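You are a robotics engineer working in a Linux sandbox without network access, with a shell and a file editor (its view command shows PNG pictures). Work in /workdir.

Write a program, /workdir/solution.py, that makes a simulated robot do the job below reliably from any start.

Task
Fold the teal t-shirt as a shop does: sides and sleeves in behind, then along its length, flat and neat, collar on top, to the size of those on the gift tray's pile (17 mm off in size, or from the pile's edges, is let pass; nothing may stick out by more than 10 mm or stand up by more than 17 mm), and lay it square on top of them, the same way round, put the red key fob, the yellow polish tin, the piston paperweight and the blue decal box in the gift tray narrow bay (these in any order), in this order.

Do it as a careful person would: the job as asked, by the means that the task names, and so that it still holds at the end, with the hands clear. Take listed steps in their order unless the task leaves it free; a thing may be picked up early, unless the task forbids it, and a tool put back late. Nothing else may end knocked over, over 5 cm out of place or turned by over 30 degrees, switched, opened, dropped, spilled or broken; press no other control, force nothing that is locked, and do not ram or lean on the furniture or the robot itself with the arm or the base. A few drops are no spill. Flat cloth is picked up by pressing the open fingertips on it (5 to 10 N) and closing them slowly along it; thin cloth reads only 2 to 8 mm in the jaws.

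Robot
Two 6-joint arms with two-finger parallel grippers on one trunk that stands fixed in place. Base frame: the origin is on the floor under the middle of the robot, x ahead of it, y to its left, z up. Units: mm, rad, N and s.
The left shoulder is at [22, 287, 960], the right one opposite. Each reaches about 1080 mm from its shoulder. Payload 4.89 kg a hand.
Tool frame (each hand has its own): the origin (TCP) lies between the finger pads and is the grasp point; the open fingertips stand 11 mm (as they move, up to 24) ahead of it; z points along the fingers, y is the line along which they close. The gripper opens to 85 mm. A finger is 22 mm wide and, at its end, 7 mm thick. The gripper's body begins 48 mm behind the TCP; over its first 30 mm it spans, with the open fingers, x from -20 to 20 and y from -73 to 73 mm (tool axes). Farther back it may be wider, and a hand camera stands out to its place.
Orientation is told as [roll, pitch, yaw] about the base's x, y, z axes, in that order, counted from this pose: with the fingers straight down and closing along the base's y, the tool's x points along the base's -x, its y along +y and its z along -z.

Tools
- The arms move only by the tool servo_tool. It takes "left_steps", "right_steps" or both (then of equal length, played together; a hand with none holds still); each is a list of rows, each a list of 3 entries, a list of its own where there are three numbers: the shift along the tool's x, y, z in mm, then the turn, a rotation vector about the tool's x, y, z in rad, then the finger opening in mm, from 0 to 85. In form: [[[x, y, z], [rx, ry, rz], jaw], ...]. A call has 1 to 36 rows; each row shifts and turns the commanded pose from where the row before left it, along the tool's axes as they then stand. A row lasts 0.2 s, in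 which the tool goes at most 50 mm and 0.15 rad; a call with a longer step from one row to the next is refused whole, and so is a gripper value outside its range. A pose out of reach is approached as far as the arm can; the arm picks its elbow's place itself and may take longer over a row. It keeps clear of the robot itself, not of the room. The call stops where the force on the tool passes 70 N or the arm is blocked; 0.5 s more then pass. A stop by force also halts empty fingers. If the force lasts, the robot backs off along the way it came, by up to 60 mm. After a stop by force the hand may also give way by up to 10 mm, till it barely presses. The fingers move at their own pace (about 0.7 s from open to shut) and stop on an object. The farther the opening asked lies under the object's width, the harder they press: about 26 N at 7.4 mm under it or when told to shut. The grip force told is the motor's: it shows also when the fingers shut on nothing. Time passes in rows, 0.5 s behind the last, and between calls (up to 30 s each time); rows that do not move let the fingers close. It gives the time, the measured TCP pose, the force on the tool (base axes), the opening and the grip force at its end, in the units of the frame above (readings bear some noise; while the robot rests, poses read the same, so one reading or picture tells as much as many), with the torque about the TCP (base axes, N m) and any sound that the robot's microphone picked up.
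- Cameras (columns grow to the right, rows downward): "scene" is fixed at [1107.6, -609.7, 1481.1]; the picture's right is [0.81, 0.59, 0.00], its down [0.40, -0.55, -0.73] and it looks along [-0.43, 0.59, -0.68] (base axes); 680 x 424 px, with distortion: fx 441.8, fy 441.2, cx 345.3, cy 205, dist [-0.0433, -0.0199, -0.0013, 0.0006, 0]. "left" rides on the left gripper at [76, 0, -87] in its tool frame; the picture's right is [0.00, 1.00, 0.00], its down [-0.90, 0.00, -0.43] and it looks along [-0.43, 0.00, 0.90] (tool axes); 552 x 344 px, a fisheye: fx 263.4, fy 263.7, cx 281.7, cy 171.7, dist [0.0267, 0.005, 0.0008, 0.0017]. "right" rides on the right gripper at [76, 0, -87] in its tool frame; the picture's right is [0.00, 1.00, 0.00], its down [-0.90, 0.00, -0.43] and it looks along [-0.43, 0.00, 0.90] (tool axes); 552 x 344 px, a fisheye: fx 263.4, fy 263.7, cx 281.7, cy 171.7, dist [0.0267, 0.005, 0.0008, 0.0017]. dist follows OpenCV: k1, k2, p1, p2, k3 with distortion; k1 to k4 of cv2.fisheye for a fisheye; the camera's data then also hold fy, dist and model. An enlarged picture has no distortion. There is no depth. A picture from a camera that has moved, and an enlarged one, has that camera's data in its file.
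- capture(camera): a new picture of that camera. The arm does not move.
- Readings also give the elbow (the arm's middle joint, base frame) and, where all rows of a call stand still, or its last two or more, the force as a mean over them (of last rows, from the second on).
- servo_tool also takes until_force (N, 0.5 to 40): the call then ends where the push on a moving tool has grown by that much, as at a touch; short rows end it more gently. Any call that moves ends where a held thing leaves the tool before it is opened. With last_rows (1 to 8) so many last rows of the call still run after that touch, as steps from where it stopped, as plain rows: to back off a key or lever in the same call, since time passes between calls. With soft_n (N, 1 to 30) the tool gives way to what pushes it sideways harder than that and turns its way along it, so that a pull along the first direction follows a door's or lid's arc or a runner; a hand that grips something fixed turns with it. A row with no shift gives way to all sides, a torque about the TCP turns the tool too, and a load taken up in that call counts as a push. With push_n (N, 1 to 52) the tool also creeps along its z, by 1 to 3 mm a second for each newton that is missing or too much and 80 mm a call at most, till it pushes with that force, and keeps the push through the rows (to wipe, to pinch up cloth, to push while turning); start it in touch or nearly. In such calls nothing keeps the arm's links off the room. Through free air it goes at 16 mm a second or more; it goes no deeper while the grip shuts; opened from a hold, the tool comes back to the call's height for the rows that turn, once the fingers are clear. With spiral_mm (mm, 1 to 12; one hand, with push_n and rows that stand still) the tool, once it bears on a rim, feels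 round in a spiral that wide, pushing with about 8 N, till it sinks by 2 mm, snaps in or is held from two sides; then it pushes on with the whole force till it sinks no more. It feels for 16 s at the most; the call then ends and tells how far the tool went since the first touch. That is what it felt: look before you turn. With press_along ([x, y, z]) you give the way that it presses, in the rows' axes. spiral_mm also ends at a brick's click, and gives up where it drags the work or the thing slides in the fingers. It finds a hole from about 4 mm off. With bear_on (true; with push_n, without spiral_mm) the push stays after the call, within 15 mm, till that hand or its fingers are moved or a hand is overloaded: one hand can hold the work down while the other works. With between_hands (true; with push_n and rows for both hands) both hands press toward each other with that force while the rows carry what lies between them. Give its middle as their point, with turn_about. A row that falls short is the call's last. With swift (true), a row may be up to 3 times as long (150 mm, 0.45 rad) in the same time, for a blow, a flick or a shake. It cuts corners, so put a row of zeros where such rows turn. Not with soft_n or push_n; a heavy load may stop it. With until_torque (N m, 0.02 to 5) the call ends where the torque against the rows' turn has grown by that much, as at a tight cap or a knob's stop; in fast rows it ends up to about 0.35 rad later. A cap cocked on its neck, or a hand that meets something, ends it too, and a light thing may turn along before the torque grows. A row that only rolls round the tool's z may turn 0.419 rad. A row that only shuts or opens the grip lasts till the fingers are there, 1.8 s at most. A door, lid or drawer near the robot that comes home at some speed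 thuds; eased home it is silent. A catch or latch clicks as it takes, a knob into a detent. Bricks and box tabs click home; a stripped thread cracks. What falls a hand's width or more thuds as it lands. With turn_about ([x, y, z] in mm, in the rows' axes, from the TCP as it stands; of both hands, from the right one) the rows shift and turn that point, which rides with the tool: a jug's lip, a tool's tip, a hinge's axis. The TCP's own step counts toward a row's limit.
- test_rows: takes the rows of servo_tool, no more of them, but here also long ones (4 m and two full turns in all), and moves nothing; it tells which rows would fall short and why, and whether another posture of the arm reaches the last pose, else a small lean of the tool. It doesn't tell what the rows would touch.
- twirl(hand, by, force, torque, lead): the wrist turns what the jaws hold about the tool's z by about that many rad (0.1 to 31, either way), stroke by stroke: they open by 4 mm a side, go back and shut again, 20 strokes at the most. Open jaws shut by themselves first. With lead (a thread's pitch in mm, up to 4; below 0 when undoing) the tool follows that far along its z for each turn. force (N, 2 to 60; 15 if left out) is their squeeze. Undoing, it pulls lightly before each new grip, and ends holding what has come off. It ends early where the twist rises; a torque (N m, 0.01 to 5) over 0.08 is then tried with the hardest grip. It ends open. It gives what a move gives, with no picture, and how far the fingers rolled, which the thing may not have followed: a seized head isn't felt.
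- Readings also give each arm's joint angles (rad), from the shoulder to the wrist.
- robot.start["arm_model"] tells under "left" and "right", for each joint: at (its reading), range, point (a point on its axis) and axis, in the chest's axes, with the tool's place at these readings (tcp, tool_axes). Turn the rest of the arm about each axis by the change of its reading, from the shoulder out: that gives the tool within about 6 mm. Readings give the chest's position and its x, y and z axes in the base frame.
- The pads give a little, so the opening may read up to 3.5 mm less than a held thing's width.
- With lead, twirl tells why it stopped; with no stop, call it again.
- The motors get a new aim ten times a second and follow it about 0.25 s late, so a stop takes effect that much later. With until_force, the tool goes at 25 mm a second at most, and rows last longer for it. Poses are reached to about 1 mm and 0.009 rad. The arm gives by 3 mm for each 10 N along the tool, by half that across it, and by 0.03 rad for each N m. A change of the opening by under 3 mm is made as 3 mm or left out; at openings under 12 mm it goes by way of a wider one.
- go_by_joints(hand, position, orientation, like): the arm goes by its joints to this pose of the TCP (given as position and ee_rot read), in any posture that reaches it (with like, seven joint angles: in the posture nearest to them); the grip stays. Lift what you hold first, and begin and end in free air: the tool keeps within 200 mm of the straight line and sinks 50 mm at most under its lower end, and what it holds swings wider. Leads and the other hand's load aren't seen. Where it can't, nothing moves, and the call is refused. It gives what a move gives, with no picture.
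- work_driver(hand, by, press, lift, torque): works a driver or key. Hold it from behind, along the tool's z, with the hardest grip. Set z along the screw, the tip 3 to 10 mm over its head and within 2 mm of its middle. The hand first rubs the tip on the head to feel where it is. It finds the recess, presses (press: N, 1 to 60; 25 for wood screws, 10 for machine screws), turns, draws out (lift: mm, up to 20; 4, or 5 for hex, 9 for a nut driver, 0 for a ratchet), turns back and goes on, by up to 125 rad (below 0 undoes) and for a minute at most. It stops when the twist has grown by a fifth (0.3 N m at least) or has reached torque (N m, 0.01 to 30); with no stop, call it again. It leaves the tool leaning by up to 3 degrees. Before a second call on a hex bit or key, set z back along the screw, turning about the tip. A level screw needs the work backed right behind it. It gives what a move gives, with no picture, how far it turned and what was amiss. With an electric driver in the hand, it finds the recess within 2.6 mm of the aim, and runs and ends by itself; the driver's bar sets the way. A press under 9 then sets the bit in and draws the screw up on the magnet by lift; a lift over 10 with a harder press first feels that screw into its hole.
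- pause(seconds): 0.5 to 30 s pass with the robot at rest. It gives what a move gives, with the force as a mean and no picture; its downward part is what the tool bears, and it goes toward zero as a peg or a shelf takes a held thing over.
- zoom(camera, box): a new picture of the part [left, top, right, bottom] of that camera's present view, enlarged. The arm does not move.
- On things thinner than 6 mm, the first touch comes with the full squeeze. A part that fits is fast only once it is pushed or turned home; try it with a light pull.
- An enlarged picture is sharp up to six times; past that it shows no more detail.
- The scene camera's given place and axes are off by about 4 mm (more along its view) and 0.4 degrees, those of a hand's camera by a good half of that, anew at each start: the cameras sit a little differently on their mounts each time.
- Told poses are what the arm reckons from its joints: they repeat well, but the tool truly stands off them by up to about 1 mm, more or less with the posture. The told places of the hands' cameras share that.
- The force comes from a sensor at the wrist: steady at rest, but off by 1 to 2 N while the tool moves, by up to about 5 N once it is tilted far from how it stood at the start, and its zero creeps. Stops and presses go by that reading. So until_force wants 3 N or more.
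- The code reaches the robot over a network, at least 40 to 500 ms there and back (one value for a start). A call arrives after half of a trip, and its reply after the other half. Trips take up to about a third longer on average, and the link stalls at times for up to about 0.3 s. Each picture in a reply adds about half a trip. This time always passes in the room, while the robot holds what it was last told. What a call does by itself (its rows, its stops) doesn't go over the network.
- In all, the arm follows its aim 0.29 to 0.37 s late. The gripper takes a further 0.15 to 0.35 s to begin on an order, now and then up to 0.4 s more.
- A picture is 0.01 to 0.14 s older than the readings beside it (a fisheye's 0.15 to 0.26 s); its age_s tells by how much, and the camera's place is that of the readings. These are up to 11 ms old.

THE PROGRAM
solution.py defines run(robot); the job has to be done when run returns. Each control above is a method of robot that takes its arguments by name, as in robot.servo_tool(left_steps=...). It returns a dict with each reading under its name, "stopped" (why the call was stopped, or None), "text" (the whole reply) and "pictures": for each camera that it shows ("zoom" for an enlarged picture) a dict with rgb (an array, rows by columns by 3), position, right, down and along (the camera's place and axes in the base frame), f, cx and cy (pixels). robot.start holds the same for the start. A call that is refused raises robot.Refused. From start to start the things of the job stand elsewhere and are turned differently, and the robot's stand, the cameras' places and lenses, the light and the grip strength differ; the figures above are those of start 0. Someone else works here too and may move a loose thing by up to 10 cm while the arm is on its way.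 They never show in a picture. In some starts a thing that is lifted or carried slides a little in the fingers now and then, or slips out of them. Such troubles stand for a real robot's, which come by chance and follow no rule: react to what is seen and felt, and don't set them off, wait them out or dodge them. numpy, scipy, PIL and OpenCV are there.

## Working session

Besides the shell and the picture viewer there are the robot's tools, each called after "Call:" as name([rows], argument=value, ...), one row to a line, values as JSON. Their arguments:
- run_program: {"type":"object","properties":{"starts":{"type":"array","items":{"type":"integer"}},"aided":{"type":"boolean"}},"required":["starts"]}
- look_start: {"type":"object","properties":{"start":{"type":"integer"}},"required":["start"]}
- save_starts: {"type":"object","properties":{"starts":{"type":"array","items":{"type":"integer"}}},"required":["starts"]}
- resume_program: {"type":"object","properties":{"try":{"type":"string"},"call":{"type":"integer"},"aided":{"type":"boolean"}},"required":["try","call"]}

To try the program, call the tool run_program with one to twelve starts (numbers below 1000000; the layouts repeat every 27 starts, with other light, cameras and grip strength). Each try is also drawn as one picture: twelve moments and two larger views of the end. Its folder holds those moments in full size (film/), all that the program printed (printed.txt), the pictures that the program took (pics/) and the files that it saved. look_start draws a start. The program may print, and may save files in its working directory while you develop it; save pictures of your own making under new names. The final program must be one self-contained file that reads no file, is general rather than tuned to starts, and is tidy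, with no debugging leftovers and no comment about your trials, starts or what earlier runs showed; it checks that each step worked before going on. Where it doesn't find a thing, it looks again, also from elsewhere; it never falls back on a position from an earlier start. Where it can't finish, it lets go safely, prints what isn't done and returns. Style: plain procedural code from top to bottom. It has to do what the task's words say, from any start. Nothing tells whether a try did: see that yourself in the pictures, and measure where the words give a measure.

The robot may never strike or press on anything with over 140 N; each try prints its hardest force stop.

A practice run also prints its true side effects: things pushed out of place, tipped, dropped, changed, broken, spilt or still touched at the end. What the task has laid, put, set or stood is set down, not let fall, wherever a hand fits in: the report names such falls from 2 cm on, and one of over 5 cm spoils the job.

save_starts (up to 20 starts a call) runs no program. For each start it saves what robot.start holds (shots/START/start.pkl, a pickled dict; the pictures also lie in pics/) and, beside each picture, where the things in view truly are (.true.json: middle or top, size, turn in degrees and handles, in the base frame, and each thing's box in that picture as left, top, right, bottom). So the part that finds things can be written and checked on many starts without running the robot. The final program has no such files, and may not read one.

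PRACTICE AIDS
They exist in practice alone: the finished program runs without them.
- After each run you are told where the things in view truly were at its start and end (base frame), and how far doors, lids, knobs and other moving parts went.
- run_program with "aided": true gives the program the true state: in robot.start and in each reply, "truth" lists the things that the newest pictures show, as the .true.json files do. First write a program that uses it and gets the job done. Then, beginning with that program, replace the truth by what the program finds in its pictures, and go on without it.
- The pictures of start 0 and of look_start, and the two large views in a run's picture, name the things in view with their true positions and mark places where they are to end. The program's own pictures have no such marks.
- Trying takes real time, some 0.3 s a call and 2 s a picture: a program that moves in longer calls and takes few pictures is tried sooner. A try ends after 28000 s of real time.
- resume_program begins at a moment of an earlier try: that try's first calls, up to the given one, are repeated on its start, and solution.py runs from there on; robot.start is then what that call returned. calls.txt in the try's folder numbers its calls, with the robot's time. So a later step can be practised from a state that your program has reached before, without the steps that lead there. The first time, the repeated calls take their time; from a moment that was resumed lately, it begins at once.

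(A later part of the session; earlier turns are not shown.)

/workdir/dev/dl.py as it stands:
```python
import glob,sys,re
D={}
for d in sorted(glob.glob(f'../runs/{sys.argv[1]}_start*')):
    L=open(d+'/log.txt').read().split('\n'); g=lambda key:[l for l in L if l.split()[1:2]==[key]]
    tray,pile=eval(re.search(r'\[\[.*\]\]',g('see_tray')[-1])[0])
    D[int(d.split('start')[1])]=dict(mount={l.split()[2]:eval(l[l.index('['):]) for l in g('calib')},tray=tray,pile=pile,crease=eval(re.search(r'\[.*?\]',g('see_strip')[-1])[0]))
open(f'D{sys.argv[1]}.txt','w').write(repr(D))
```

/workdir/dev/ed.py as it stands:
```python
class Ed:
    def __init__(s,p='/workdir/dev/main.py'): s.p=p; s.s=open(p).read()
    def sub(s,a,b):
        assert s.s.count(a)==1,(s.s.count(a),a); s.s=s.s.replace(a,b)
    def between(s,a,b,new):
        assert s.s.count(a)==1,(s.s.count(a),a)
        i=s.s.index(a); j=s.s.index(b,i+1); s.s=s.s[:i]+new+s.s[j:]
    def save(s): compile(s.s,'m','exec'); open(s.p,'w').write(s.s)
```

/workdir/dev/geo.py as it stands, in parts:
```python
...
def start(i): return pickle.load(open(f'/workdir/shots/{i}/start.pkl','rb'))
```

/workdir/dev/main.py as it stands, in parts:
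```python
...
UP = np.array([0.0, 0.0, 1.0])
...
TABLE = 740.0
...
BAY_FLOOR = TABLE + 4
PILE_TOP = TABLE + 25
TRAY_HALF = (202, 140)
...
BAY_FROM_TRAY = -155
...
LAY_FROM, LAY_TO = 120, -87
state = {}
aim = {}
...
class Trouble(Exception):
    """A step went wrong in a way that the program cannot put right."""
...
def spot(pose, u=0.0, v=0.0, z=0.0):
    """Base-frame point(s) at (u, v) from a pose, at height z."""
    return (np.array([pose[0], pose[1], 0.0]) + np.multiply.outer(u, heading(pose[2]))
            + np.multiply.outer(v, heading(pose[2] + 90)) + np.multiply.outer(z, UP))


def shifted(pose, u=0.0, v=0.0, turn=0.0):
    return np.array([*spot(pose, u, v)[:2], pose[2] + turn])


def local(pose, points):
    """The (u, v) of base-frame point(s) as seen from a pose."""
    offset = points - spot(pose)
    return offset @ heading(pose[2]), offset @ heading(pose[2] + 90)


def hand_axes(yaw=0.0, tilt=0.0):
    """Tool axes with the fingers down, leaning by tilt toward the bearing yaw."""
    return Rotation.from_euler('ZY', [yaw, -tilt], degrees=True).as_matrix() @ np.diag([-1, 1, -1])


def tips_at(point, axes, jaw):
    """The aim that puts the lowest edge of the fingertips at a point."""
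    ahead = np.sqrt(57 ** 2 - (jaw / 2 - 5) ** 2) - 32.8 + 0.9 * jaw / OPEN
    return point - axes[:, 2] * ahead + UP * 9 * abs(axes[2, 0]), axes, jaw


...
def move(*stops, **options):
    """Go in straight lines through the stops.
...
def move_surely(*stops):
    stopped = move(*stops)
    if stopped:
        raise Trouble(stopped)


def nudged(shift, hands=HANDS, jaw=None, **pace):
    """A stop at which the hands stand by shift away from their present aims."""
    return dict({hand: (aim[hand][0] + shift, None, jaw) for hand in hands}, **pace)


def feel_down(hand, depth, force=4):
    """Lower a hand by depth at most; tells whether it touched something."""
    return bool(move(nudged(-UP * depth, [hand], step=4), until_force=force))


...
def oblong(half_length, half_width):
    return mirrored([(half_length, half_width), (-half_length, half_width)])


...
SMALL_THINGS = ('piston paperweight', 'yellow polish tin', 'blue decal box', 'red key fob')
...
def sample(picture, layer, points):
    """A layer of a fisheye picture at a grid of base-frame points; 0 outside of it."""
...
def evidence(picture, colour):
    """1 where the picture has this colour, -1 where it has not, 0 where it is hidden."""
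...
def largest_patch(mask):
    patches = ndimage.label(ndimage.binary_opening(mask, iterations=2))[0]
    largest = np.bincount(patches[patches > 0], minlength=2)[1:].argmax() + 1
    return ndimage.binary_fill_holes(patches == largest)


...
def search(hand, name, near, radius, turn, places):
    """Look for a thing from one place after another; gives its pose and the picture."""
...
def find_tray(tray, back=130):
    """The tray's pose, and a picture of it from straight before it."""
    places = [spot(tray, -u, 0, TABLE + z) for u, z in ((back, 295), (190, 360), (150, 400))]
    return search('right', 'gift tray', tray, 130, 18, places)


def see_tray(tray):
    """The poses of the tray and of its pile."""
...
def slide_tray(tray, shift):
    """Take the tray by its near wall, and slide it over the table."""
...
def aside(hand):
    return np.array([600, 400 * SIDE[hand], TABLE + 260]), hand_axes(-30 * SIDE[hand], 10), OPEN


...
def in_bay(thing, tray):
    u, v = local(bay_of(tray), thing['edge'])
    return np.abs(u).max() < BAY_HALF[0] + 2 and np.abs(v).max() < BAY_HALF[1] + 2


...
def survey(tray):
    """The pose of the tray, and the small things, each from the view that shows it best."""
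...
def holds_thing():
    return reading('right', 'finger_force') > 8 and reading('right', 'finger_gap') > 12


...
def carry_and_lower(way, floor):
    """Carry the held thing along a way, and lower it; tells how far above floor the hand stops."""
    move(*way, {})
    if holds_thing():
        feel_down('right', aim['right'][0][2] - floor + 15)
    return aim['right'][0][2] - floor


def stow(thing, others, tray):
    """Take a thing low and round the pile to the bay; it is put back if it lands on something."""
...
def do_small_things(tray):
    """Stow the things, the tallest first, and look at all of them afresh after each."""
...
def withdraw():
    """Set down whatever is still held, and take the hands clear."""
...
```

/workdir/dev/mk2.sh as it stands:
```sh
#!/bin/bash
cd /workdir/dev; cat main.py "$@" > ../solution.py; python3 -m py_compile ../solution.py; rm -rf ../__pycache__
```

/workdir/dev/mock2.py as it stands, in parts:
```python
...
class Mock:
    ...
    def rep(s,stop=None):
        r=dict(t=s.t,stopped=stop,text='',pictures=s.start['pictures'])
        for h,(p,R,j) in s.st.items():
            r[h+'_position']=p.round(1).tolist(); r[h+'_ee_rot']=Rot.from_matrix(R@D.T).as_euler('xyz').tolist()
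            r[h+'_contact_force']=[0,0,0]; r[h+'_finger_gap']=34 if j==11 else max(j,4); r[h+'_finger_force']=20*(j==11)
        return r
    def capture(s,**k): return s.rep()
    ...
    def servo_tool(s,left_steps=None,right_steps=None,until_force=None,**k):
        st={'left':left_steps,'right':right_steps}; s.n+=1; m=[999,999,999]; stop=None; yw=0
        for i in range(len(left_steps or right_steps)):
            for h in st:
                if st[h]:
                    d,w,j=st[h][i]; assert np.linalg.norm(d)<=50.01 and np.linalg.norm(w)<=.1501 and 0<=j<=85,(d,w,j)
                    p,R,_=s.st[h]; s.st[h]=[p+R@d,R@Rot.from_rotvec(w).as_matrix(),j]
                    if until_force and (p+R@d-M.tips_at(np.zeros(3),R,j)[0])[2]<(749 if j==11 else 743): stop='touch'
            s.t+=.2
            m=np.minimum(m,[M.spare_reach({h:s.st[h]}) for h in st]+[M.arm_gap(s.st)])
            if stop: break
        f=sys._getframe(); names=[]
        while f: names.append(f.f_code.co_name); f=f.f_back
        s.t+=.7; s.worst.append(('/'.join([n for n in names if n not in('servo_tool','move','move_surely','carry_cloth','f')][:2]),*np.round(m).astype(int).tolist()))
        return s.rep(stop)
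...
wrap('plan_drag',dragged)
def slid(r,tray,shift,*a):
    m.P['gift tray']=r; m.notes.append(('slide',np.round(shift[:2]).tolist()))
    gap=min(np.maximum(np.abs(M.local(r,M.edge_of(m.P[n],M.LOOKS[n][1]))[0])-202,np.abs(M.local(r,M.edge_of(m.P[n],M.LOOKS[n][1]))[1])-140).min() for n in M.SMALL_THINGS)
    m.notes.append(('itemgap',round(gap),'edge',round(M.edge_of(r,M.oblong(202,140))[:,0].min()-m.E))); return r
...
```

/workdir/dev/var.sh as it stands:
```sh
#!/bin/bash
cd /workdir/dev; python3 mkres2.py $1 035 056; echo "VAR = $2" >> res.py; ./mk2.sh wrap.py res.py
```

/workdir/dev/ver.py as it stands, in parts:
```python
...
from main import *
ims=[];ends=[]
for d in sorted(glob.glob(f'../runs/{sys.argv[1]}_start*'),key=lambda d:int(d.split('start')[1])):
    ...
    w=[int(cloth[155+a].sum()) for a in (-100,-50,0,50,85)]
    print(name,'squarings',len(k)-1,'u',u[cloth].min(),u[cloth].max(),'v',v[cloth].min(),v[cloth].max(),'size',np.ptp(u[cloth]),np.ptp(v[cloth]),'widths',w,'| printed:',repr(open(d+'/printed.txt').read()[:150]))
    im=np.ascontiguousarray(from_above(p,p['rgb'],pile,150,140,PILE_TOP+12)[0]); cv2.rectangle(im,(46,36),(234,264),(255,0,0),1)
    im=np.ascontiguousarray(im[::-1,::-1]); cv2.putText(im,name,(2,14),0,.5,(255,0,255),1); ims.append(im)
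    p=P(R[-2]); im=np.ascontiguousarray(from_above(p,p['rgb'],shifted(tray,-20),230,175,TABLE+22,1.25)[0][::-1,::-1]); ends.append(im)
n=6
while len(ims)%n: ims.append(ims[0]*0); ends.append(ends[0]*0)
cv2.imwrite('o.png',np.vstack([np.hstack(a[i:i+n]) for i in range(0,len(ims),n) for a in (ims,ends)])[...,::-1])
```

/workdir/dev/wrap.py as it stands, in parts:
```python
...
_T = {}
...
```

View /workdir/runs/058_start5007/film.png

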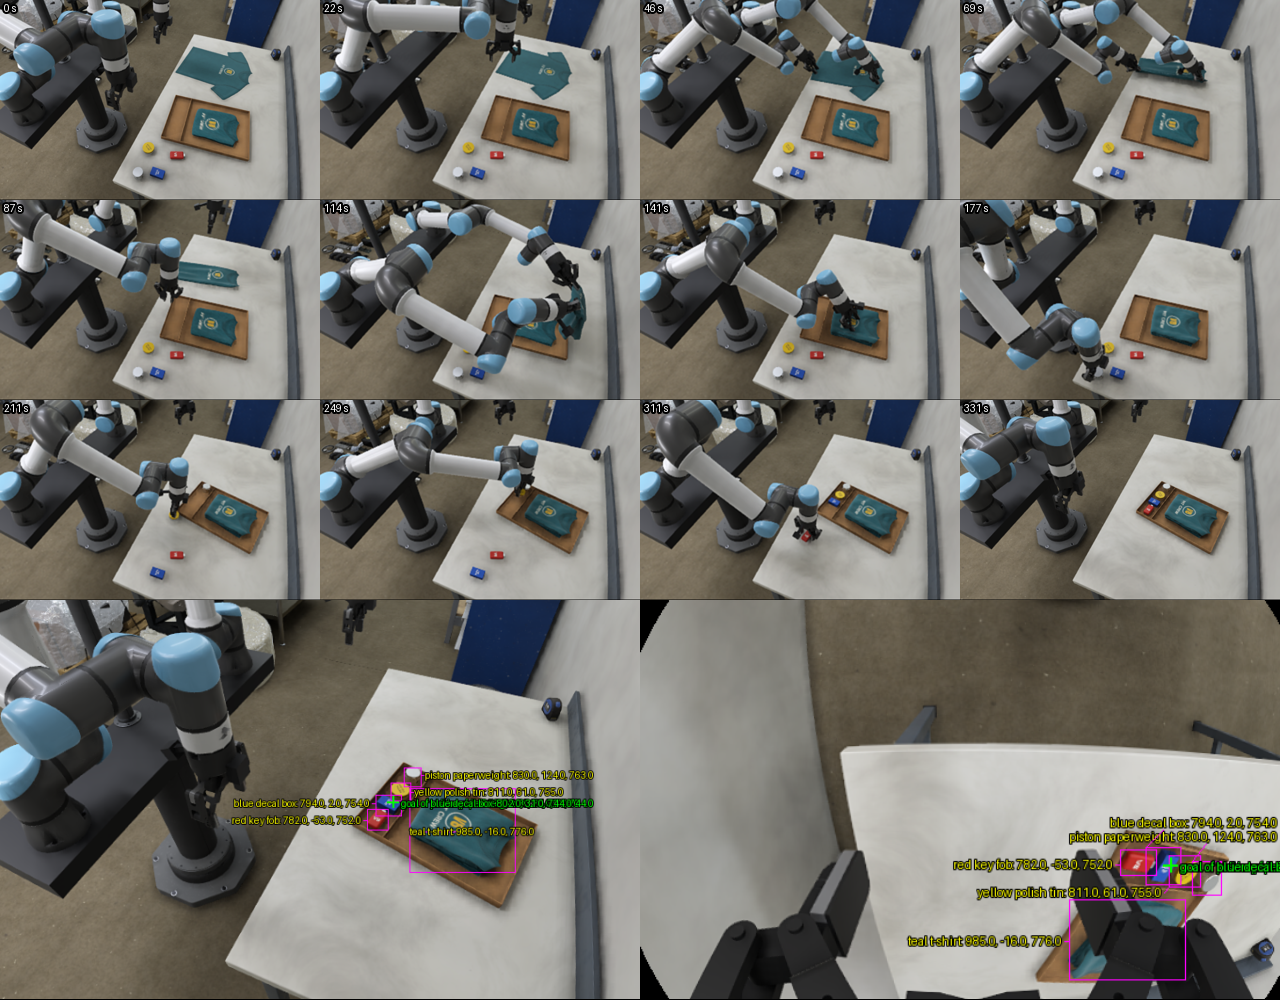

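```bash
cd /workdir/dev; sed -n 82,90p ../runs/058_start5007/calls.txt | cut -c1-400; python3 dl.py 058; sed -i 's/035 056/035 056 058/' var.sh; cat > body_t.py <<'E'
def body(tray, pile, crease):
    out = []
    aim['right'] = (*aim['right'][:2], 11)
    s = state['scene']
    def shot():
        d = np.array([720, -230, 760.]) - s['position']; w = d @ s['along']
        c = np.array([s['f'] * (d @ s['right']) / w + s['cx'], s['f'] * (d @ s['down']) / w + s['cy']]); r = 190 * s['f'] / w
        out.append(state['robot'].zoom(camera='scene', box=[int(c[0] - r), int(c[1] - r), int(c[0] + r), int(c[1] + r)])['pictures']['zoom']['rgb'])
        out.append(state['robot'].capture(camera='right')['pictures']['right']['rgb'][:, 104:448])
        print(state['reply']['text'].split('right_position')[1].split('right_joint')[0].replace('\n', ' '), _T['yellow polish tin']['centre'], _T['gift tray narrow bay']['top'])
    shot()
    cv2.imwrite('seq.png', np.hstack([cv2.resize(np.asarray(i), (450, 450), interpolation=cv2.INTER_AREA) for i in out])[..., ::-1])
E
./var.sh body_t.py 0
```

```text
82 202.2 s servo_tool
83 204.1 s servo_tool
84 206.7 s servo_tool
85 207.7 s servo_tool
86 209.1 s servo_tool
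87 211.2 s servo_tool
88 212.5 s servo_tool
89 214.4 s servo_tool
90 214.5 s capture
```

Call:
resume_program(try="058_start5007", call=84, aided=true)

```text
start 5007: the program ran to its end; ended at 207 s after 4 calls; force stops 0; side effects: gt tray was pushed out of place; gt wax is still touched; picture: runs/059_start5007/film.png
truly, at the start (base frame, mm): teal t-shirt middle [856.0, 358.0, 742.0], its own corners (two of the hem, then the upper outer ends) [[640.0, 544.0, 742.0], [611.0, 212.0, 742.0], [949.0, 97.0, 743.0], [992.0, 600.0, 743.0]], the middle of its top edge [1058.0, 341.0, 742.0], 100% lying open; red key fob middle [810.0, -321.0, 748.0], turned -69.0 degrees; gift tray narrow bay top [741.0, -123.0, 744.0], turned -85.0 degrees; yellow polish tin middle [676.0, -340.0, 751.0], turned 149.0 degrees; piston paperweight middle [687.0, -463.0, 759.0], turned -103.0 degrees; blue decal box middle [758.0, -429.0, 750.0], turned 93.0 degrees
truly, at the end (base frame, mm): teal t-shirt middle [956.0, -49.0, 776.0], its own corners (two of the hem, then the upper outer ends) [[1050.0, -34.0, 773.0], [1044.0, -87.0, 773.0], [1002.0, 3.0, 785.0], [998.0, -81.0, 772.0]], the middle of its top edge [1071.0, -62.0, 766.0], 28% lying open; red key fob middle [810.0, -321.0, 748.0], turned -69.0 degrees; gift tray narrow bay top [768.0, -32.0, 744.0], turned -95.0 degrees; yellow polish tin middle [704.0, -189.0, 764.0], turned 167.0 degrees; piston paperweight middle [782.0, 64.0, 763.0], turned -109.0 degrees; blue decal box middle [758.0, -429.0, 750.0], turned 93.0 degrees; gift tray middle [923.0, -47.0, 751.0], turned -95.0 degrees; folded teal t-shirt middle [965.0, -50.0, 754.0], turned -96.0 degrees
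: [714.0, -175.2, 804.0] right_ee_rot: [-0.016, 0.0, 0.061] right_contact_force: [-0.1, -2.0, 2.9] right_ft_torque: [-0.02, 0.04, 0.02] right_finger_gap: 14.3 right_finger_force: 16.9  [704.0, -189.0, 764.0] [768.0, -32.0, 744.0]
```

View /workdir/runs/059_start5007/seq.png

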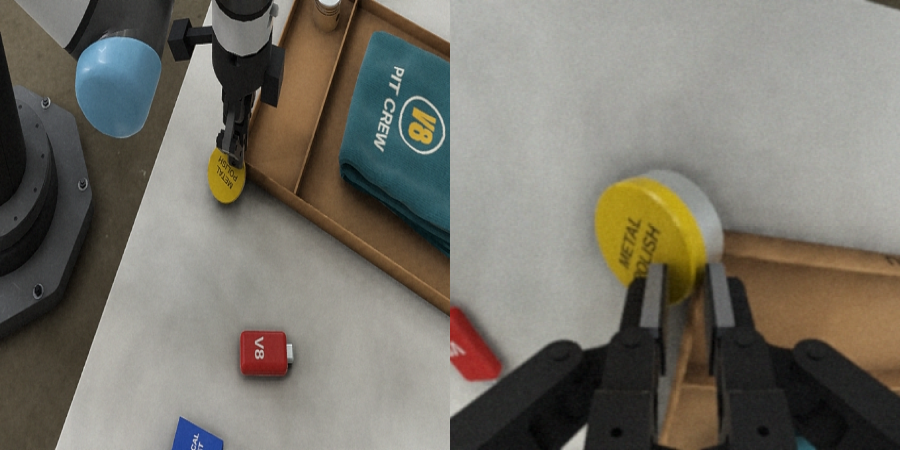

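```bash
cd /workdir/dev; cp main.py main_058.py; cat > e42.py <<'E'
from ed import Ed
e=Ed()
e.sub("SIDE_TURN = {'left': 201, 'right': 187}","SIDE_TURN = {'left': 199, 'right': 185}")
e.sub("LAY_FROM, LAY_TO = 120, -87","LAY_FROM, LAY_TO = 120, -86")
e.sub("TUMBLED_HEIGHT = 50\n","""TUMBLED_HEIGHT = 50

# Where the tray can be taken by a wall, as (u, v, turn of the hand).
NEAR_WALL = (2 - TRAY_HALF[0], 0, 90)
SIDE_WALL = (-85, 2 - TRAY_HALF[1], 0)
""")
e.sub("return search('right', 'gift tray', tray, 130, 18, places)","return search('right', 'gift tray', tray, 200, 30, places)")
e.between("def slide_tray(tray, shift):","def aside(hand):",'''def slide_tray(tray, goal, wall):
    """Take the tray by a wall, and slide it over the table to the pose goal."""
    def at_wall(pose, height, jaw, step):
        grip = shifted(pose, *wall)
        return {'right': tips_at(spot(grip, z=BAY_FLOOR + height), hand_axes(grip[2]), jaw),
                'step': step}

    move_surely(at_wall(tray, 116, 26, 48), at_wall(tray, 26, 26, 30))
    if feel_down('right', 20, 6):
        raise Trouble('something is in the way at the wall of the tray')
    move_surely(nudged(0, ['right'], jaw=0), at_wall(goal, 8, 0, 10), {'rows': 2})
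    move_surely(nudged(0, ['right'], jaw=26), nudged(UP * 110, ['right'], step=30))
    return goal


def out_of_place(tray, home):
    """How far the tray's farthest corner has moved."""
    corners = oblong(*TRAY_HALF).T
    return np.linalg.norm(spot(tray, *corners) - spot(home, *corners), axis=1).max()


''')
e.sub("tray, pile = see_tray(slide_tray(tray, shift))","tray, pile = see_tray(slide_tray(tray, tray + shift, NEAR_WALL))")
e.sub('''        if np.linalg.norm(tray[:2] - home[:2]) > 8:
            tray, _ = find_tray(slide_tray(tray, spot(home) - spot(tray)))
''','''        if out_of_place(tray, home) > 10:
            tray, _ = find_tray(slide_tray(tray, home, NEAR_WALL))
''')
e.sub('''def carry_and_lower(way, floor):
    """Carry the held thing along a way, and lower it; tells how far above floor the hand stops."""
    move(*way, {})
    if holds_thing():
        feel_down('right', aim['right'][0][2] - floor + 15)
    return aim['right'][0][2] - floor
''','''def carry_and_lower(way, floor):
    """Carry the held thing along a way, and lower it; tells whether it came to rest too high."""
    if move(*way, {}) or not holds_thing():
        return False
    feel_down('right', aim['right'][0][2] - floor + 15)
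    return aim['right'][0][2] > floor + 10 and holds_thing()
''')
e.sub('''    way = [{'right': (np.array([*start[:2], z]), axes), 'step': 18},
           {'right': (np.array([*end[:2], z]), turned), 'step': 36}]
    if u > BAY_FROM_TRAY:
        way.insert(1, {'right': (spot(tray, BAY_FROM_TRAY, v, z), turned), 'step': 36})
    too_high = carry_and_lower(way, down[2] + BAY_FLOOR - TABLE) > 10
    if too_high and plan['flat'] and holds_thing():
        carry_and_lower(way[::-1], down[2])
''','''    # With the jaw just under the thing's width, the fingers cannot catch and drag it if it slips.
    way = [{'right': (np.array([*start[:2], z]), axes, max(11, width - 9)), 'step': 18},
           {'right': (np.array([*end[:2], z]), turned), 'step': 28}]
    if u > BAY_FROM_TRAY:
        way.insert(1, {'right': (spot(tray, BAY_FROM_TRAY, v, z), turned), 'step': 28})
    if carry_and_lower(way, down[2] + BAY_FLOOR - TABLE) and plan['flat']:
        carry_and_lower(way[::-1], down[2])
''')
e.between("def do_small_things(tray):","# ---------------------------------------------------------------- the job",'''def do_small_things(tray):
    """Stow the things, the tallest first, and look at all of them afresh after each."""
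    tries = dict.fromkeys(SMALL_THINGS, 0)
    while True:
        tray, things = survey(tray)
        state['to do'] = [name for name in SMALL_THINGS
                          if name not in things or not in_bay(things[name], tray)]
        if not state['to do']:
            return tray
        name = min(state['to do'], key=lambda name: tries[name] // 4)
        if tries[name] >= 8:
            raise Trouble('not to be found, or not to be got into the bay')
        tries[name] += 1 if name in things else 2
        if name in things:
            stow(things.pop(name), list(things.values()), tray)


def fill_bay(home):
    """Stow the things, and slide the tray back if one that slipped has pushed it away."""
    tray = do_small_things(home)
    for _ in range(3):
        if out_of_place(tray, home) > 25:
            state['to do'] = ['putting the gift tray back']
            tray = do_small_things(slide_tray(tray, home, SIDE_WALL))
    if out_of_place(tray, home) > 50:
        print('Not quite done: the gift tray is not back in its place.')


''')
e.sub("        do_small_things(tray)\n    except","        fill_bay(tray)\n    except")
e.save()
E
PYTHONPATH=. python3 e42.py; python3 - <<'E'
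s=open('mock2.py').read()
s=s.replace("def slid(r,tray,shift,*a):\n","def slid(r,tray,goal,*a):\n    shift=goal-tray\n").replace("r[h+'_finger_gap']=34 if j==11 else max(j,4); r[h+'_finger_force']=20*(j==11)","r[h+'_finger_gap']=34 if j in(11,25) else max(j,4); r[h+'_finger_force']=20*(j in(11,25))").replace("(749 if j==11 else 743)","(749 if j in(11,25) else 743)")
open('mock2.py','w').write(s)
E
python3 mock2.py $(seq 0 26) | grep -v "^Not quite" | sed 's/\[(.\(slide\|pis\).*//' | grep -v "\[\] $"; cat > body_t.py <<'E'
def body(tray, pile, crease):
    state['to do'] = []
    tray = np.array([952.9, -9.5, -14.4]); home = np.array([896.1, -111.4, 5.0])
    for _ in range(3):
        if out_of_place(tray, home) > 25:
            tray = do_small_things(slide_tray(tray, home, SIDE_WALL)); print(np.round(tray, 1), out_of_place(tray, home))
    withdraw()
E
./var.sh body_t.py 0; tail -4 ../runs/058_start5007/calls.txt
```

```text
25 t 440 calls 124 [('pat/neaten', 12, 348, 258)] 
147 326.5 s capture
148 328.4 s servo_tool
149 330.5 s servo_tool
150 330.6 s capture
```

Call:
resume_program(try="058_start5007", call=147, aided=true)

```text
start 5007: the program crashed; ended at 333 s after 3 calls; force stops 0; side effects: gt tee is still touched; picture: runs/060_start5007/film.png
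truly, at the start (base frame, mm): teal t-shirt middle [856.0, 358.0, 742.0], its own corners (two of the hem, then the upper outer ends) [[640.0, 544.0, 742.0], [611.0, 212.0, 742.0], [949.0, 97.0, 743.0], [992.0, 600.0, 743.0]], the middle of its top edge [1058.0, 341.0, 742.0], 100% lying open; red key fob middle [810.0, -321.0, 748.0], turned -69.0 degrees; gift tray narrow bay top [741.0, -123.0, 744.0], turned -85.0 degrees; yellow polish tin middle [676.0, -340.0, 751.0], turned 149.0 degrees; piston paperweight middle [687.0, -463.0, 759.0], turned -103.0 degrees; blue decal box middle [758.0, -429.0, 750.0], turned 93.0 degrees
truly, at the end (base frame, mm): teal t-shirt middle [895.0, -119.0, 775.0], its own corners (two of the hem, then the upper outer ends) [[983.0, -92.0, 773.0], [985.0, -145.0, 773.0], [932.0, -62.0, 786.0], [939.0, -146.0, 772.0]], the middle of its top edge [1009.0, -117.0, 766.0], 27% lying open; red key fob middle [810.0, -321.0, 748.0], turned -69.0 degrees; gift tray narrow bay top [700.0, -155.0, 744.0], turned -82.0 degrees; yellow polish tin middle [766.0, -91.0, 765.0], turned 114.0 degrees; piston paperweight middle [689.0, -39.0, 763.0], turned -90.0 degrees; blue decal box middle [758.0, -429.0, 750.0], turned 93.0 degrees; gift tray middle [854.0, -132.0, 751.0], turned -82.0 degrees; folded teal t-shirt middle [896.0, -125.0, 754.0], turned -82.0 degrees
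Traceback (most recent call last):
  File "solution.py", line 1131, in run
    try: _run(spy)
         ~~~~^^^^^
  File "solution.py", line 1158, in _run
    body(np.array(_E['tray']), np.array(_E['pile']), np.array(_E['crease']))
    ~~~~^^^^^^^^^^^^^^^^^^^^^^^^^^^^^^^^^^^^^^^^^^^^^^^^^^^^^^^^^^^^^^^^^^^^
  File "solution.py", line 1164, in body
    tray = do_small_things(slide_tray(tray, home, SIDE_WALL)); print(np.round(tray, 1), out_of_place(tray, home))
                           ~~~~~~~~~~^^^^^^^^^^^^^^^^^^^^^^^
  File "solution.py", line 1109, in outer
    r = inner(*a, **k); after(r, *a); return r
  File "solution.py", line 695, in slide_tray
    raise Trouble('something is in the way at the wall of the tray')
<run_path>.Trouble: something is in the way at the wall of the tray
```

```bash
cd /workdir/dev; cat > body_t.py <<'E'
def body(tray, pile, crease):
    state['to do'] = []
    home, _ = find_tray(tray); print('home', np.round(home, 1))
    tray, _ = find_tray(slide_tray(home, home + (55, 100, -19), SIDE_WALL)); print('shoved', np.round(tray - home, 1))
    for _ in range(3):
        if out_of_place(tray, home) > 25:
            tray = do_small_things(slide_tray(tray, home, SIDE_WALL)); print(np.round(tray - home, 1), out_of_place(tray, home))
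    withdraw()
E
./var.sh body_t.py 0; tail -4 ../runs/058_start5013/calls.txt
```

```text
119 313.8 s capture
120 315.9 s servo_tool
121 317.7 s servo_tool
122 317.9 s capture
```

Call:
resume_program(try="058_start5013", call=119, aided=true)

```text
start 5013: the program ran to its end; ended at 352 s after 20 calls; force stops 0; side effects: none; picture: runs/061_start5013/film.png
truly, at the start (base frame, mm): teal t-shirt middle [857.0, 367.0, 742.0], its own corners (two of the hem, then the upper outer ends) [[628.0, 537.0, 742.0], [623.0, 204.0, 742.0], [968.0, 113.0, 743.0], [975.0, 618.0, 743.0]], the middle of its top edge [1060.0, 364.0, 742.0], 100% lying open; red key fob middle [948.0, -339.0, 748.0], turned -95.0 degrees; gift tray narrow bay top [712.0, -104.0, 744.0], turned -87.0 degrees; yellow polish tin middle [746.0, -321.0, 751.0], turned 7.0 degrees; piston paperweight middle [688.0, -397.0, 759.0], turned 9.0 degrees; blue decal box middle [869.0, -437.0, 750.0], turned -157.0 degrees; gift tray middle [867.0, -96.0, 751.0], turned -87.0 degrees
truly, at the end (base frame, mm): teal t-shirt middle [905.0, -91.0, 776.0], its own corners (two of the hem, then the upper outer ends) [[973.0, -71.0, 771.0], [986.0, -103.0, 770.0], [956.0, -38.0, 788.0], [953.0, -118.0, 776.0]], the middle of its top edge [1021.0, -80.0, 766.0], 29% lying open; red key fob middle [718.0, -195.0, 752.0], turned -177.0 degrees; gift tray narrow bay top [712.0, -103.0, 744.0], turned -88.0 degrees; yellow polish tin middle [711.0, -69.0, 755.0], turned 9.0 degrees; piston paperweight middle [709.0, -5.0, 763.0], turned 12.0 degrees; blue decal box middle [713.0, -131.0, 754.0], turned -88.0 degrees
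home [868.3 -96.4   3. ]
shoved [ 54.8 101.5 -18.7]
[ 0.5 -0.6 -0.6] 3.204490115653081
```

```bash
cd /workdir/dev; awk 'length>100{print FILENAME": "FNR": "length}' main.py; python3 - <<'E'
import ast,re
s=open('main.py').read(); t=ast.parse(s)
names=[n.name for n in t.body if isinstance(n,(ast.FunctionDef,ast.ClassDef))]+[x.id for n in t.body if isinstance(n,ast.Assign) for x in ast.walk(n.targets[0]) if isinstance(x,ast.Name)]
print([n for n in names if len(re.findall(r'\b'+n+r'\b',s))<2])
E
./mk2.sh; cmp main.py ../solution.py && wc -l ../solution.py; cp main.py main_062.py; python3 -c "print([(s,s%27) for s in range(6001,6025,2)])"
```

```text
['run']
1067 ../solution.py
[(6001, 7), (6003, 9), (6005, 11), (6007, 13), (6009, 15), (6011, 17), (6013, 19), (6015, 21), (6017, 23), (6019, 25), (6021, 0), (6023, 2)]
```

Call:
run_program(starts=[6001,6003,6005,6007,6009,6011,6013,6015,6017,6019,6021,6023])

```text
start 6001: the program ran to its end; ended at 466 s after 150 calls; force stops 0; side effects: none; picture: runs/062_start6001/film.png
truly, at the start (base frame, mm): teal t-shirt middle [892.0, 385.0, 742.0], its own corners (two of the hem, then the upper outer ends) [[673.0, 568.0, 742.0], [649.0, 236.0, 742.0], [989.0, 125.0, 743.0], [1025.0, 629.0, 743.0]], the middle of its top edge [1095.0, 371.0, 742.0], 100% lying open; red key fob middle [902.0, -243.0, 748.0], turned -65.0 degrees; gift tray narrow bay top [741.0, -52.0, 744.0], turned -90.0 degrees; yellow polish tin middle [710.0, -288.0, 751.0], turned -20.0 degrees; piston paperweight middle [706.0, -384.0, 759.0], turned 70.0 degrees; blue decal box middle [867.0, -334.0, 750.0], turned -103.0 degrees
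truly, at the end (base frame, mm): teal t-shirt middle [932.0, -49.0, 776.0], its own corners (two of the hem, then the upper outer ends) [[1011.0, -21.0, 775.0], [1012.0, -86.0, 770.0], [992.0, -18.0, 777.0], [980.0, -34.0, 770.0]], the middle of its top edge [1053.0, -56.0, 766.0], 30% lying open; red key fob middle [741.0, -128.0, 752.0], turned 0.0 degrees; gift tray narrow bay top [741.0, -52.0, 744.0], turned -90.0 degrees; yellow polish tin middle [743.0, -9.0, 755.0], turned -20.0 degrees; piston paperweight middle [745.0, 52.0, 763.0], turned 70.0 degrees; blue decal box middle [742.0, -71.0, 754.0], turned -90.0 degrees

start 6003: the program ran to its end; ended at 390 s after 140 calls; force stops 0; side effects: none; picture: runs/062_start6003/film.png
truly, at the start (base frame, mm): teal t-shirt middle [912.0, 345.0, 742.0], its own corners (two of the hem, then the upper outer ends) [[656.0, 469.0, 742.0], [713.0, 141.0, 742.0], [1068.0, 116.0, 743.0], [982.0, 613.0, 743.0]], the middle of its top edge [1112.0, 379.0, 742.0], 100% lying open; red key fob middle [946.0, -296.0, 748.0], turned -136.0 degrees; gift tray narrow bay top [752.0, -77.0, 744.0], turned -90.0 degrees; yellow polish tin middle [723.0, -345.0, 751.0], turned -106.0 degrees; piston paperweight middle [705.0, -466.0, 759.0], turned -82.0 degrees; blue decal box middle [780.0, -472.0, 750.0], turned -128.0 degrees
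truly, at the end (base frame, mm): teal t-shirt middle [945.0, -74.0, 777.0], its own corners (two of the hem, then the upper outer ends) [[1026.0, -56.0, 772.0], [1031.0, -102.0, 767.0], [1002.0, -37.0, 783.0], [989.0, -68.0, 780.0]], the middle of its top edge [1061.0, -77.0, 766.0], 29% lying open; red key fob middle [755.0, -166.0, 752.0], turned -180.0 degrees; gift tray narrow bay top [754.0, -78.0, 744.0], turned -90.0 degrees; yellow polish tin middle [754.0, -39.0, 755.0], turned -105.0 degrees; piston paperweight middle [756.0, 24.0, 763.0], turned -81.0 degrees; blue decal box middle [755.0, -101.0, 754.0], turned -91.0 degrees

start 6005: the program ran to its end; ended at 312 s after 127 calls; force stops 0; side effects: none; picture: runs/062_start6005/film.png
truly, at the start (base frame, mm): teal t-shirt middle [846.0, 434.0, 742.0], its own corners (two of the hem, then the upper outer ends) [[624.0, 614.0, 742.0], [605.0, 282.0, 742.0], [945.0, 176.0, 743.0], [974.0, 680.0, 743.0]], the middle of its top edge [1048.0, 423.0, 742.0], 100% lying open; red key fob middle [814.0, -247.0, 748.0], turned -65.0 degrees; gift tray narrow bay top [752.0, -48.0, 744.0], turned -86.0 degrees; yellow polish tin middle [639.0, -191.0, 751.0], turned 49.0 degrees; piston paperweight middle [724.0, -314.0, 759.0], turned -168.0 degrees; blue decal box middle [916.0, -260.0, 750.0], turned -133.0 degrees; gift tray middle [907.0, -37.0, 751.0], turned -86.0 degrees
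truly, at the end (base frame, mm): teal t-shirt middle [942.0, -28.0, 777.0], its own corners (two of the hem, then the upper outer ends) [[1018.0, 12.0, 775.0], [1032.0, -54.0, 771.0], [984.0, 18.0, 779.0], [991.0, -21.0, 770.0]], the middle of its top edge [1058.0, -34.0, 766.0], 29% lying open; red key fob middle [759.0, -133.0, 752.0], turned 4.0 degrees; gift tray narrow bay top [752.0, -48.0, 744.0], turned -86.0 degrees; yellow polish tin middle [749.0, -11.0, 755.0], turned 53.0 degrees; piston paperweight middle [746.0, 51.0, 763.0], turned -169.0 degrees; blue decal box middle [753.0, -73.0, 754.0], turned -87.0 degrees

start 6007: the program ran to its end; ended at 390 s after 151 calls; force stops 0; side effects: none; picture: runs/062_start6007/film.png
truly, at the start (base frame, mm): teal t-shirt middle [884.0, 294.0, 742.0], its own corners (two of the hem, then the upper outer ends) [[680.0, 493.0, 742.0], [630.0, 164.0, 742.0], [960.0, 27.0, 743.0], [1035.0, 526.0, 743.0]], the middle of its top edge [1085.0, 263.0, 742.0], 100% lying open; red key fob middle [654.0, -385.0, 748.0], turned -13.0 degrees; gift tray narrow bay top [769.0, -140.0, 744.0], turned -97.0 degrees; yellow polish tin middle [645.0, -287.0, 751.0], turned 166.0 degrees; piston paperweight middle [677.0, -513.0, 759.0], turned 1.0 degrees; blue decal box middle [920.0, -424.0, 750.0], turned -70.0 degrees; gift tray middle [923.0, -159.0, 751.0], turned -97.0 degrees
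truly, at the end (base frame, mm): teal t-shirt middle [960.0, -157.0, 776.0], its own corners (two of the hem, then the upper outer ends) [[1038.0, -139.0, 772.0], [1046.0, -198.0, 771.0], [1011.0, -126.0, 784.0], [1009.0, -135.0, 778.0]], the middle of its top edge [1076.0, -175.0, 766.0], 29% lying open; red key fob middle [762.0, -219.0, 752.0], turned -6.0 degrees; gift tray narrow bay top [770.0, -139.0, 744.0], turned -96.0 degrees; yellow polish tin middle [773.0, -100.0, 755.0], turned 162.0 degrees; piston paperweight middle [783.0, -39.0, 763.0], turned -26.0 degrees; blue decal box middle [768.0, -161.0, 754.0], turned -96.0 degrees

start 6009: the program ran to its end; ended at 353 s after 142 calls; force stops 0; side effects: none; picture: runs/062_start6009/film.png
truly, at the start (base frame, mm): teal t-shirt middle [864.0, 450.0, 742.0], its own corners (two of the hem, then the upper outer ends) [[634.0, 620.0, 742.0], [629.0, 287.0, 742.0], [974.0, 195.0, 743.0], [982.0, 700.0, 743.0]], the middle of its top edge [1066.0, 446.0, 742.0], 100% lying open; red key fob middle [845.0, -265.0, 748.0], turned -93.0 degrees; gift tray narrow bay top [740.0, -27.0, 744.0], turned -96.0 degrees; yellow polish tin middle [711.0, -283.0, 751.0], turned -106.0 degrees; piston paperweight middle [683.0, -389.0, 759.0], turned 179.0 degrees; blue decal box middle [914.0, -338.0, 750.0], turned -103.0 degrees
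truly, at the end (base frame, mm): teal t-shirt middle [930.0, -44.0, 777.0], its own corners (two of the hem, then the upper outer ends) [[1003.0, -42.0, 772.0], [1012.0, -96.0, 769.0], [988.0, -9.0, 778.0], [969.0, -39.0, 773.0]], the middle of its top edge [1048.0, -55.0, 766.0], 29% lying open; red key fob middle [734.0, -106.0, 752.0], turned -6.0 degrees; gift tray narrow bay top [741.0, -28.0, 744.0], turned -96.0 degrees; yellow polish tin middle [745.0, 11.0, 755.0], turned -61.0 degrees; piston paperweight middle [754.0, 73.0, 763.0], turned 173.0 degrees; blue decal box middle [740.0, -50.0, 754.0], turned -96.0 degrees

start 6011: the program ran to its end; ended at 327 s after 129 calls; force stops 0; side effects: none; picture: runs/062_start6011/film.png
truly, at the start (base frame, mm): teal t-shirt middle [865.0, 413.0, 742.0], its own corners (two of the hem, then the upper outer ends) [[627.0, 570.0, 742.0], [640.0, 238.0, 742.0], [990.0, 166.0, 743.0], [970.0, 670.0, 743.0]], the middle of its top edge [1068.0, 421.0, 742.0], 100% lying open; red key fob middle [755.0, -250.0, 748.0], turned -164.0 degrees; gift tray narrow bay top [776.0, -53.0, 744.0], turned -90.0 degrees; yellow polish tin middle [646.0, -287.0, 751.0], turned -89.0 degrees; piston paperweight middle [789.0, -341.0, 759.0], turned -79.0 degrees; blue decal box middle [837.0, -419.0, 750.0], turned 118.0 degrees
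truly, at the end (base frame, mm): teal t-shirt middle [971.0, -51.0, 776.0], its own corners (two of the hem, then the upper outer ends) [[1055.0, -23.0, 775.0], [1060.0, -90.0, 768.0], [1028.0, -8.0, 781.0], [1027.0, -56.0, 770.0]], the middle of its top edge [1092.0, -49.0, 763.0], 29% lying open; red key fob middle [778.0, -145.0, 752.0], turned 180.0 degrees; gift tray narrow bay top [778.0, -53.0, 744.0], turned -90.0 degrees; yellow polish tin middle [780.0, -16.0, 755.0], turned -89.0 degrees; piston paperweight middle [779.0, 48.0, 763.0], turned -80.0 degrees; blue decal box middle [779.0, -78.0, 754.0], turned 90.0 degrees

start 6013: the program ran to its end; ended at 335 s after 120 calls; force stops 0; side effects: none; picture: runs/062_start6013/film.png
truly, at the start (base frame, mm): teal t-shirt middle [875.0, 394.0, 742.0], its own corners (two of the hem, then the upper outer ends) [[653.0, 573.0, 742.0], [635.0, 240.0, 742.0], [975.0, 135.0, 743.0], [1004.0, 639.0, 743.0]], the middle of its top edge [1078.0, 382.0, 742.0], 100% lying open; red key fob middle [943.0, -342.0, 748.0], turned -95.0 degrees; gift tray narrow bay top [670.0, -82.0, 744.0], turned -90.0 degrees; yellow polish tin middle [709.0, -299.0, 751.0], turned 123.0 degrees; piston paperweight middle [649.0, -409.0, 759.0], turned -141.0 degrees; blue decal box middle [846.0, -392.0, 750.0], turned 134.0 degrees
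truly, at the end (base frame, mm): teal t-shirt middle [862.0, -81.0, 776.0], its own corners (two of the hem, then the upper outer ends) [[933.0, -47.0, 776.0], [945.0, -123.0, 777.0], [916.0, -46.0, 780.0], [922.0, -75.0, 770.0]], the middle of its top edge [984.0, -93.0, 766.0], 30% lying open; red key fob middle [671.0, -174.0, 752.0], turned -180.0 degrees; gift tray narrow bay top [670.0, -81.0, 744.0], turned -90.0 degrees; yellow polish tin middle [671.0, -49.0, 755.0], turned 124.0 degrees; piston paperweight middle [672.0, 17.0, 763.0], turned -141.0 degrees; blue decal box middle [672.0, -110.0, 754.0], turned 90.0 degrees

start 6015: the program ran to its end; ended at 325 s after 120 calls; force stops 0; side effects: none; picture: runs/062_start6015/film.png
truly, at the start (base frame, mm): teal t-shirt middle [847.0, 446.0, 742.0], its own corners (two of the hem, then the upper outer ends) [[615.0, 612.0, 742.0], [615.0, 279.0, 742.0], [961.0, 193.0, 743.0], [961.0, 698.0, 743.0]], the middle of its top edge [1049.0, 446.0, 742.0], 100% lying open; red key fob middle [837.0, -283.0, 748.0], turned 172.0 degrees; gift tray narrow bay top [719.0, -53.0, 744.0], turned -90.0 degrees; yellow polish tin middle [698.0, -267.0, 751.0], turned -52.0 degrees; piston paperweight middle [695.0, -406.0, 759.0], turned -178.0 degrees; blue decal box middle [781.0, -400.0, 750.0], turned -142.0 degrees
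truly, at the end (base frame, mm): teal t-shirt middle [912.0, -50.0, 777.0], its own corners (two of the hem, then the upper outer ends) [[988.0, -27.0, 780.0], [1001.0, -91.0, 770.0], [969.0, -9.0, 782.0], [967.0, -46.0, 772.0]], the middle of its top edge [1030.0, -59.0, 765.0], 30% lying open; red key fob middle [719.0, -144.0, 752.0], turned -179.0 degrees; gift tray narrow bay top [719.0, -53.0, 744.0], turned -90.0 degrees; yellow polish tin middle [719.0, -17.0, 755.0], turned -53.0 degrees; piston paperweight middle [720.0, 48.0, 763.0], turned -174.0 degrees; blue decal box middle [718.0, -78.0, 754.0], turned -90.0 degrees

start 6017: the program ran to its end; ended at 310 s after 118 calls; force stops 0; side effects: none; picture: runs/062_start6017/film.png
truly, at the start (base frame, mm): teal t-shirt middle [889.0, 470.0, 742.0], its own corners (two of the hem, then the upper outer ends) [[641.0, 611.0, 742.0], [677.0, 280.0, 742.0], [1031.0, 232.0, 743.0], [975.0, 733.0, 742.0]], the middle of its top edge [1091.0, 493.0, 742.0], 100% lying open; red key fob middle [850.0, -178.0, 748.0], turned -95.0 degrees; gift tray narrow bay top [691.0, 23.0, 744.0], turned -93.0 degrees; yellow polish tin middle [652.0, -200.0, 751.0], turned 108.0 degrees; piston paperweight middle [648.0, -294.0, 759.0], turned 59.0 degrees; blue decal box middle [778.0, -347.0, 750.0], turned -154.0 degrees
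truly, at the end (base frame, mm): teal t-shirt middle [883.0, 18.0, 776.0], its own corners (two of the hem, then the upper outer ends) [[970.0, 29.0, 772.0], [970.0, -8.0, 771.0], [934.0, 57.0, 781.0], [923.0, 12.0, 770.0]], the middle of its top edge [1002.0, 6.0, 766.0], 29% lying open; red key fob middle [686.0, -71.0, 752.0], turned 177.0 degrees; gift tray narrow bay top [693.0, 26.0, 744.0], turned -93.0 degrees; yellow polish tin middle [697.0, 57.0, 755.0], turned -173.0 degrees; piston paperweight middle [698.0, 125.0, 763.0], turned 56.0 degrees; blue decal box middle [690.0, -4.0, 754.0], turned -93.0 degrees

start 6019: the program ran to its end; ended at 279 s after 114 calls; force stops 0; side effects: none; picture: runs/062_start6019/film.png
truly, at the start (base frame, mm): teal t-shirt middle [840.0, 391.0, 742.0], its own corners (two of the hem, then the upper outer ends) [[604.0, 552.0, 742.0], [612.0, 219.0, 742.0], [959.0, 141.0, 743.0], [948.0, 646.0, 743.0]], the middle of its top edge [1042.0, 395.0, 742.0], 100% lying open; red key fob middle [898.0, -251.0, 748.0], turned -114.0 degrees; gift tray narrow bay top [748.0, -32.0, 744.0], turned -92.0 degrees; yellow polish tin middle [673.0, -267.0, 751.0], turned 46.0 degrees; piston paperweight middle [718.0, -360.0, 759.0], turned -176.0 degrees; blue decal box middle [800.0, -338.0, 750.0], turned 30.0 degrees; gift tray middle [903.0, -38.0, 751.0], turned -92.0 degrees
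truly, at the end (base frame, mm): teal t-shirt middle [929.0, -35.0, 777.0], its own corners (two of the hem, then the upper outer ends) [[997.0, -19.0, 780.0], [1001.0, -66.0, 777.0], [980.0, -9.0, 785.0], [977.0, -23.0, 773.0]], the middle of its top edge [1048.0, -43.0, 766.0], 29% lying open; red key fob middle [735.0, -118.0, 752.0], turned 177.0 degrees; gift tray narrow bay top [739.0, -30.0, 744.0], turned -92.0 degrees; yellow polish tin middle [742.0, 9.0, 755.0], turned 44.0 degrees; piston paperweight middle [745.0, 70.0, 763.0], turned -178.0 degrees; blue decal box middle [739.0, -53.0, 754.0], turned 88.0 degrees

start 6021: the program ran to its end; ended at 312 s after 129 calls; force stops 0; side effects: none; picture: runs/062_start6021/film.png
truly, at the start (base frame, mm): teal t-shirt middle [913.0, 400.0, 742.0], its own corners (two of the hem, then the upper outer ends) [[700.0, 589.0, 742.0], [666.0, 258.0, 742.0], [1002.0, 138.0, 743.0], [1052.0, 640.0, 743.0]], the middle of its top edge [1115.0, 380.0, 742.0], 100% lying open; red key fob middle [891.0, -275.0, 748.0], turned -64.0 degrees; gift tray narrow bay top [743.0, -38.0, 744.0], turned -96.0 degrees; yellow polish tin middle [774.0, -271.0, 751.0], turned 122.0 degrees; piston paperweight middle [677.0, -259.0, 759.0], turned 171.0 degrees; blue decal box middle [815.0, -373.0, 750.0], turned -17.0 degrees
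truly, at the end (base frame, mm): teal t-shirt middle [929.0, -56.0, 776.0], its own corners (two of the hem, then the upper outer ends) [[1015.0, -34.0, 773.0], [1017.0, -86.0, 771.0], [980.0, -10.0, 781.0], [978.0, -96.0, 774.0]], the middle of its top edge [1046.0, -77.0, 766.0], 28% lying open; red key fob middle [733.0, -120.0, 752.0], turned -6.0 degrees; gift tray narrow bay top [742.0, -37.0, 744.0], turned -96.0 degrees; yellow polish tin middle [746.0, -2.0, 755.0], turned 116.0 degrees; piston paperweight middle [753.0, 62.0, 763.0], turned 164.0 degrees; blue decal box middle [739.0, -63.0, 754.0], turned -96.0 degrees

start 6023: the program ran to its end; ended at 355 s after 128 calls; force stops 0; side effects: none; picture: runs/062_start6023/film.png
truly, at the start (base frame, mm): teal t-shirt middle [887.0, 430.0, 742.0], its own corners (two of the hem, then the upper outer ends) [[693.0, 640.0, 742.0], [627.0, 313.0, 742.0], [950.0, 160.0, 743.0], [1049.0, 655.0, 743.0]], the middle of its top edge [1086.0, 390.0, 742.0], 100% lying open; red key fob middle [734.0, -309.0, 748.0], turned 5.0 degrees; gift tray narrow bay top [743.0, -96.0, 744.0], turned -93.0 degrees; yellow polish tin middle [647.0, -306.0, 751.0], turned -4.0 degrees; piston paperweight middle [724.0, -394.0, 759.0], turned -79.0 degrees; blue decal box middle [879.0, -382.0, 750.0], turned 39.0 degrees
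truly, at the end (base frame, mm): teal t-shirt middle [935.0, -104.0, 776.0], its own corners (two of the hem, then the upper outer ends) [[1021.0, -92.0, 773.0], [1024.0, -131.0, 768.0], [987.0, -59.0, 788.0], [988.0, -131.0, 773.0]], the middle of its top edge [1050.0, -102.0, 766.0], 28% lying open; red key fob middle [743.0, -181.0, 752.0], turned -3.0 degrees; gift tray narrow bay top [745.0, -96.0, 744.0], turned -93.0 degrees; yellow polish tin middle [746.0, -63.0, 755.0], turned -7.0 degrees; piston paperweight middle [752.0, 3.0, 763.0], turned -113.0 degrees; blue decal box middle [744.0, -124.0, 754.0], turned 86.0 degrees
```

```bash
cd /workdir/dev; python3 - <<'E'
s=open('ver.py').read()
s=s.replace("""    print(name,'squarings',len(k)-1,""","""    sky=[]
    for q in [q for q in R if q['along'][2]>-.3]:
        q=P(q); vv,hh=np.meshgrid(np.arange(-130,131),np.arange(-15,85)); view=sample(q,evidence(q,'teal edge on'),spot(pile,0,vv,PILE_TOP+hh))
        sky.append(int(np.where(largest_patch(view>0),hh,0).max()+PILE_TOP)); side=np.ascontiguousarray(sample(q,q['rgb'],spot(pile,0,vv,PILE_TOP+hh))[::-1,::-1]); side[84-40]=(255,0,0)
    sides.append(np.pad(side,((0,0),(10,10),(0,0))))
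    print(name,'sky',sky,'surveys',sum(1 for q in R[k[-1]:] if q['along'][2]<-.3 and abs(local(t,q['position'])[1])<60),'rounds',len(k)-1,""").replace("ims=[];ends=[]","ims=[];ends=[];sides=[]").replace("ends.append(ends[0]*0)","ends.append(ends[0]*0); sides.append(sides[0]*0)").replace("(ims,ends)","(ims,sides,ends)")
s=s.replace("p=P(R[-2]);","p=P([q for q in R if abs(local(t,q['position'])[1])<60][-1]);")
open('ver.py','w').write(s)
E
python3 ver.py 062
```

```text
6001 sky [802, 802, 801, 801] surveys 7 rounds 3 u -117 115 v -96 98 size 232 194 widths [179, 182, 184, 195, 180] | printed: ''
6003 sky [799, 797] surveys 8 rounds 1 u -115 112 v -96 96 size 227 192 widths [177, 184, 186, 185, 184] | printed: ''
6005 sky [797, 797] surveys 7 rounds 1 u -116 114 v -95 93 size 230 188 widths [173, 185, 187, 187, 180] | printed: ''
6007 sky [802, 801, 799] surveys 8 rounds 2 u -116 113 v -95 99 size 229 194 widths [186, 186, 190, 190, 178] | printed: ''
6009 sky [799, 798] surveys 8 rounds 1 u -116 114 v -94 96 size 230 190 widths [178, 181, 184, 186, 181] | printed: ''
6011 sky [795, 795] surveys 7 rounds 1 u -117 120 v -97 92 size 237 189 widths [172, 182, 185, 187, 183] | printed: ''
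6013 sky [800, 795] surveys 6 rounds 1 u -116 119 v -99 97 size 235 196 widths [184, 187, 192, 195, 185] | printed: ''
6015 sky [798, 797] surveys 6 rounds 1 u -115 117 v -99 97 size 232 196 widths [183, 185, 188, 193, 186] | printed: ''
6017 sky [796] surveys 7 rounds 0 u -114 115 v -97 92 size 229 189 widths [179, 182, 187, 188, 182] | printed: ''
6019 sky [796] surveys 6 rounds 0 u -116 115 v -95 93 size 231 188 widths [183, 183, 187, 188, 183] | printed: ''
6021 sky [799, 799] surveys 7 rounds 1 u -116 112 v -97 93 size 228 190 widths [164, 170, 178, 189, 179] | printed: ''
6023 sky [796, 796] surveys 7 rounds 1 u -114 113 v -92 91 size 227 183 widths [174, 174, 180, 183, 182] | printed: ''
```

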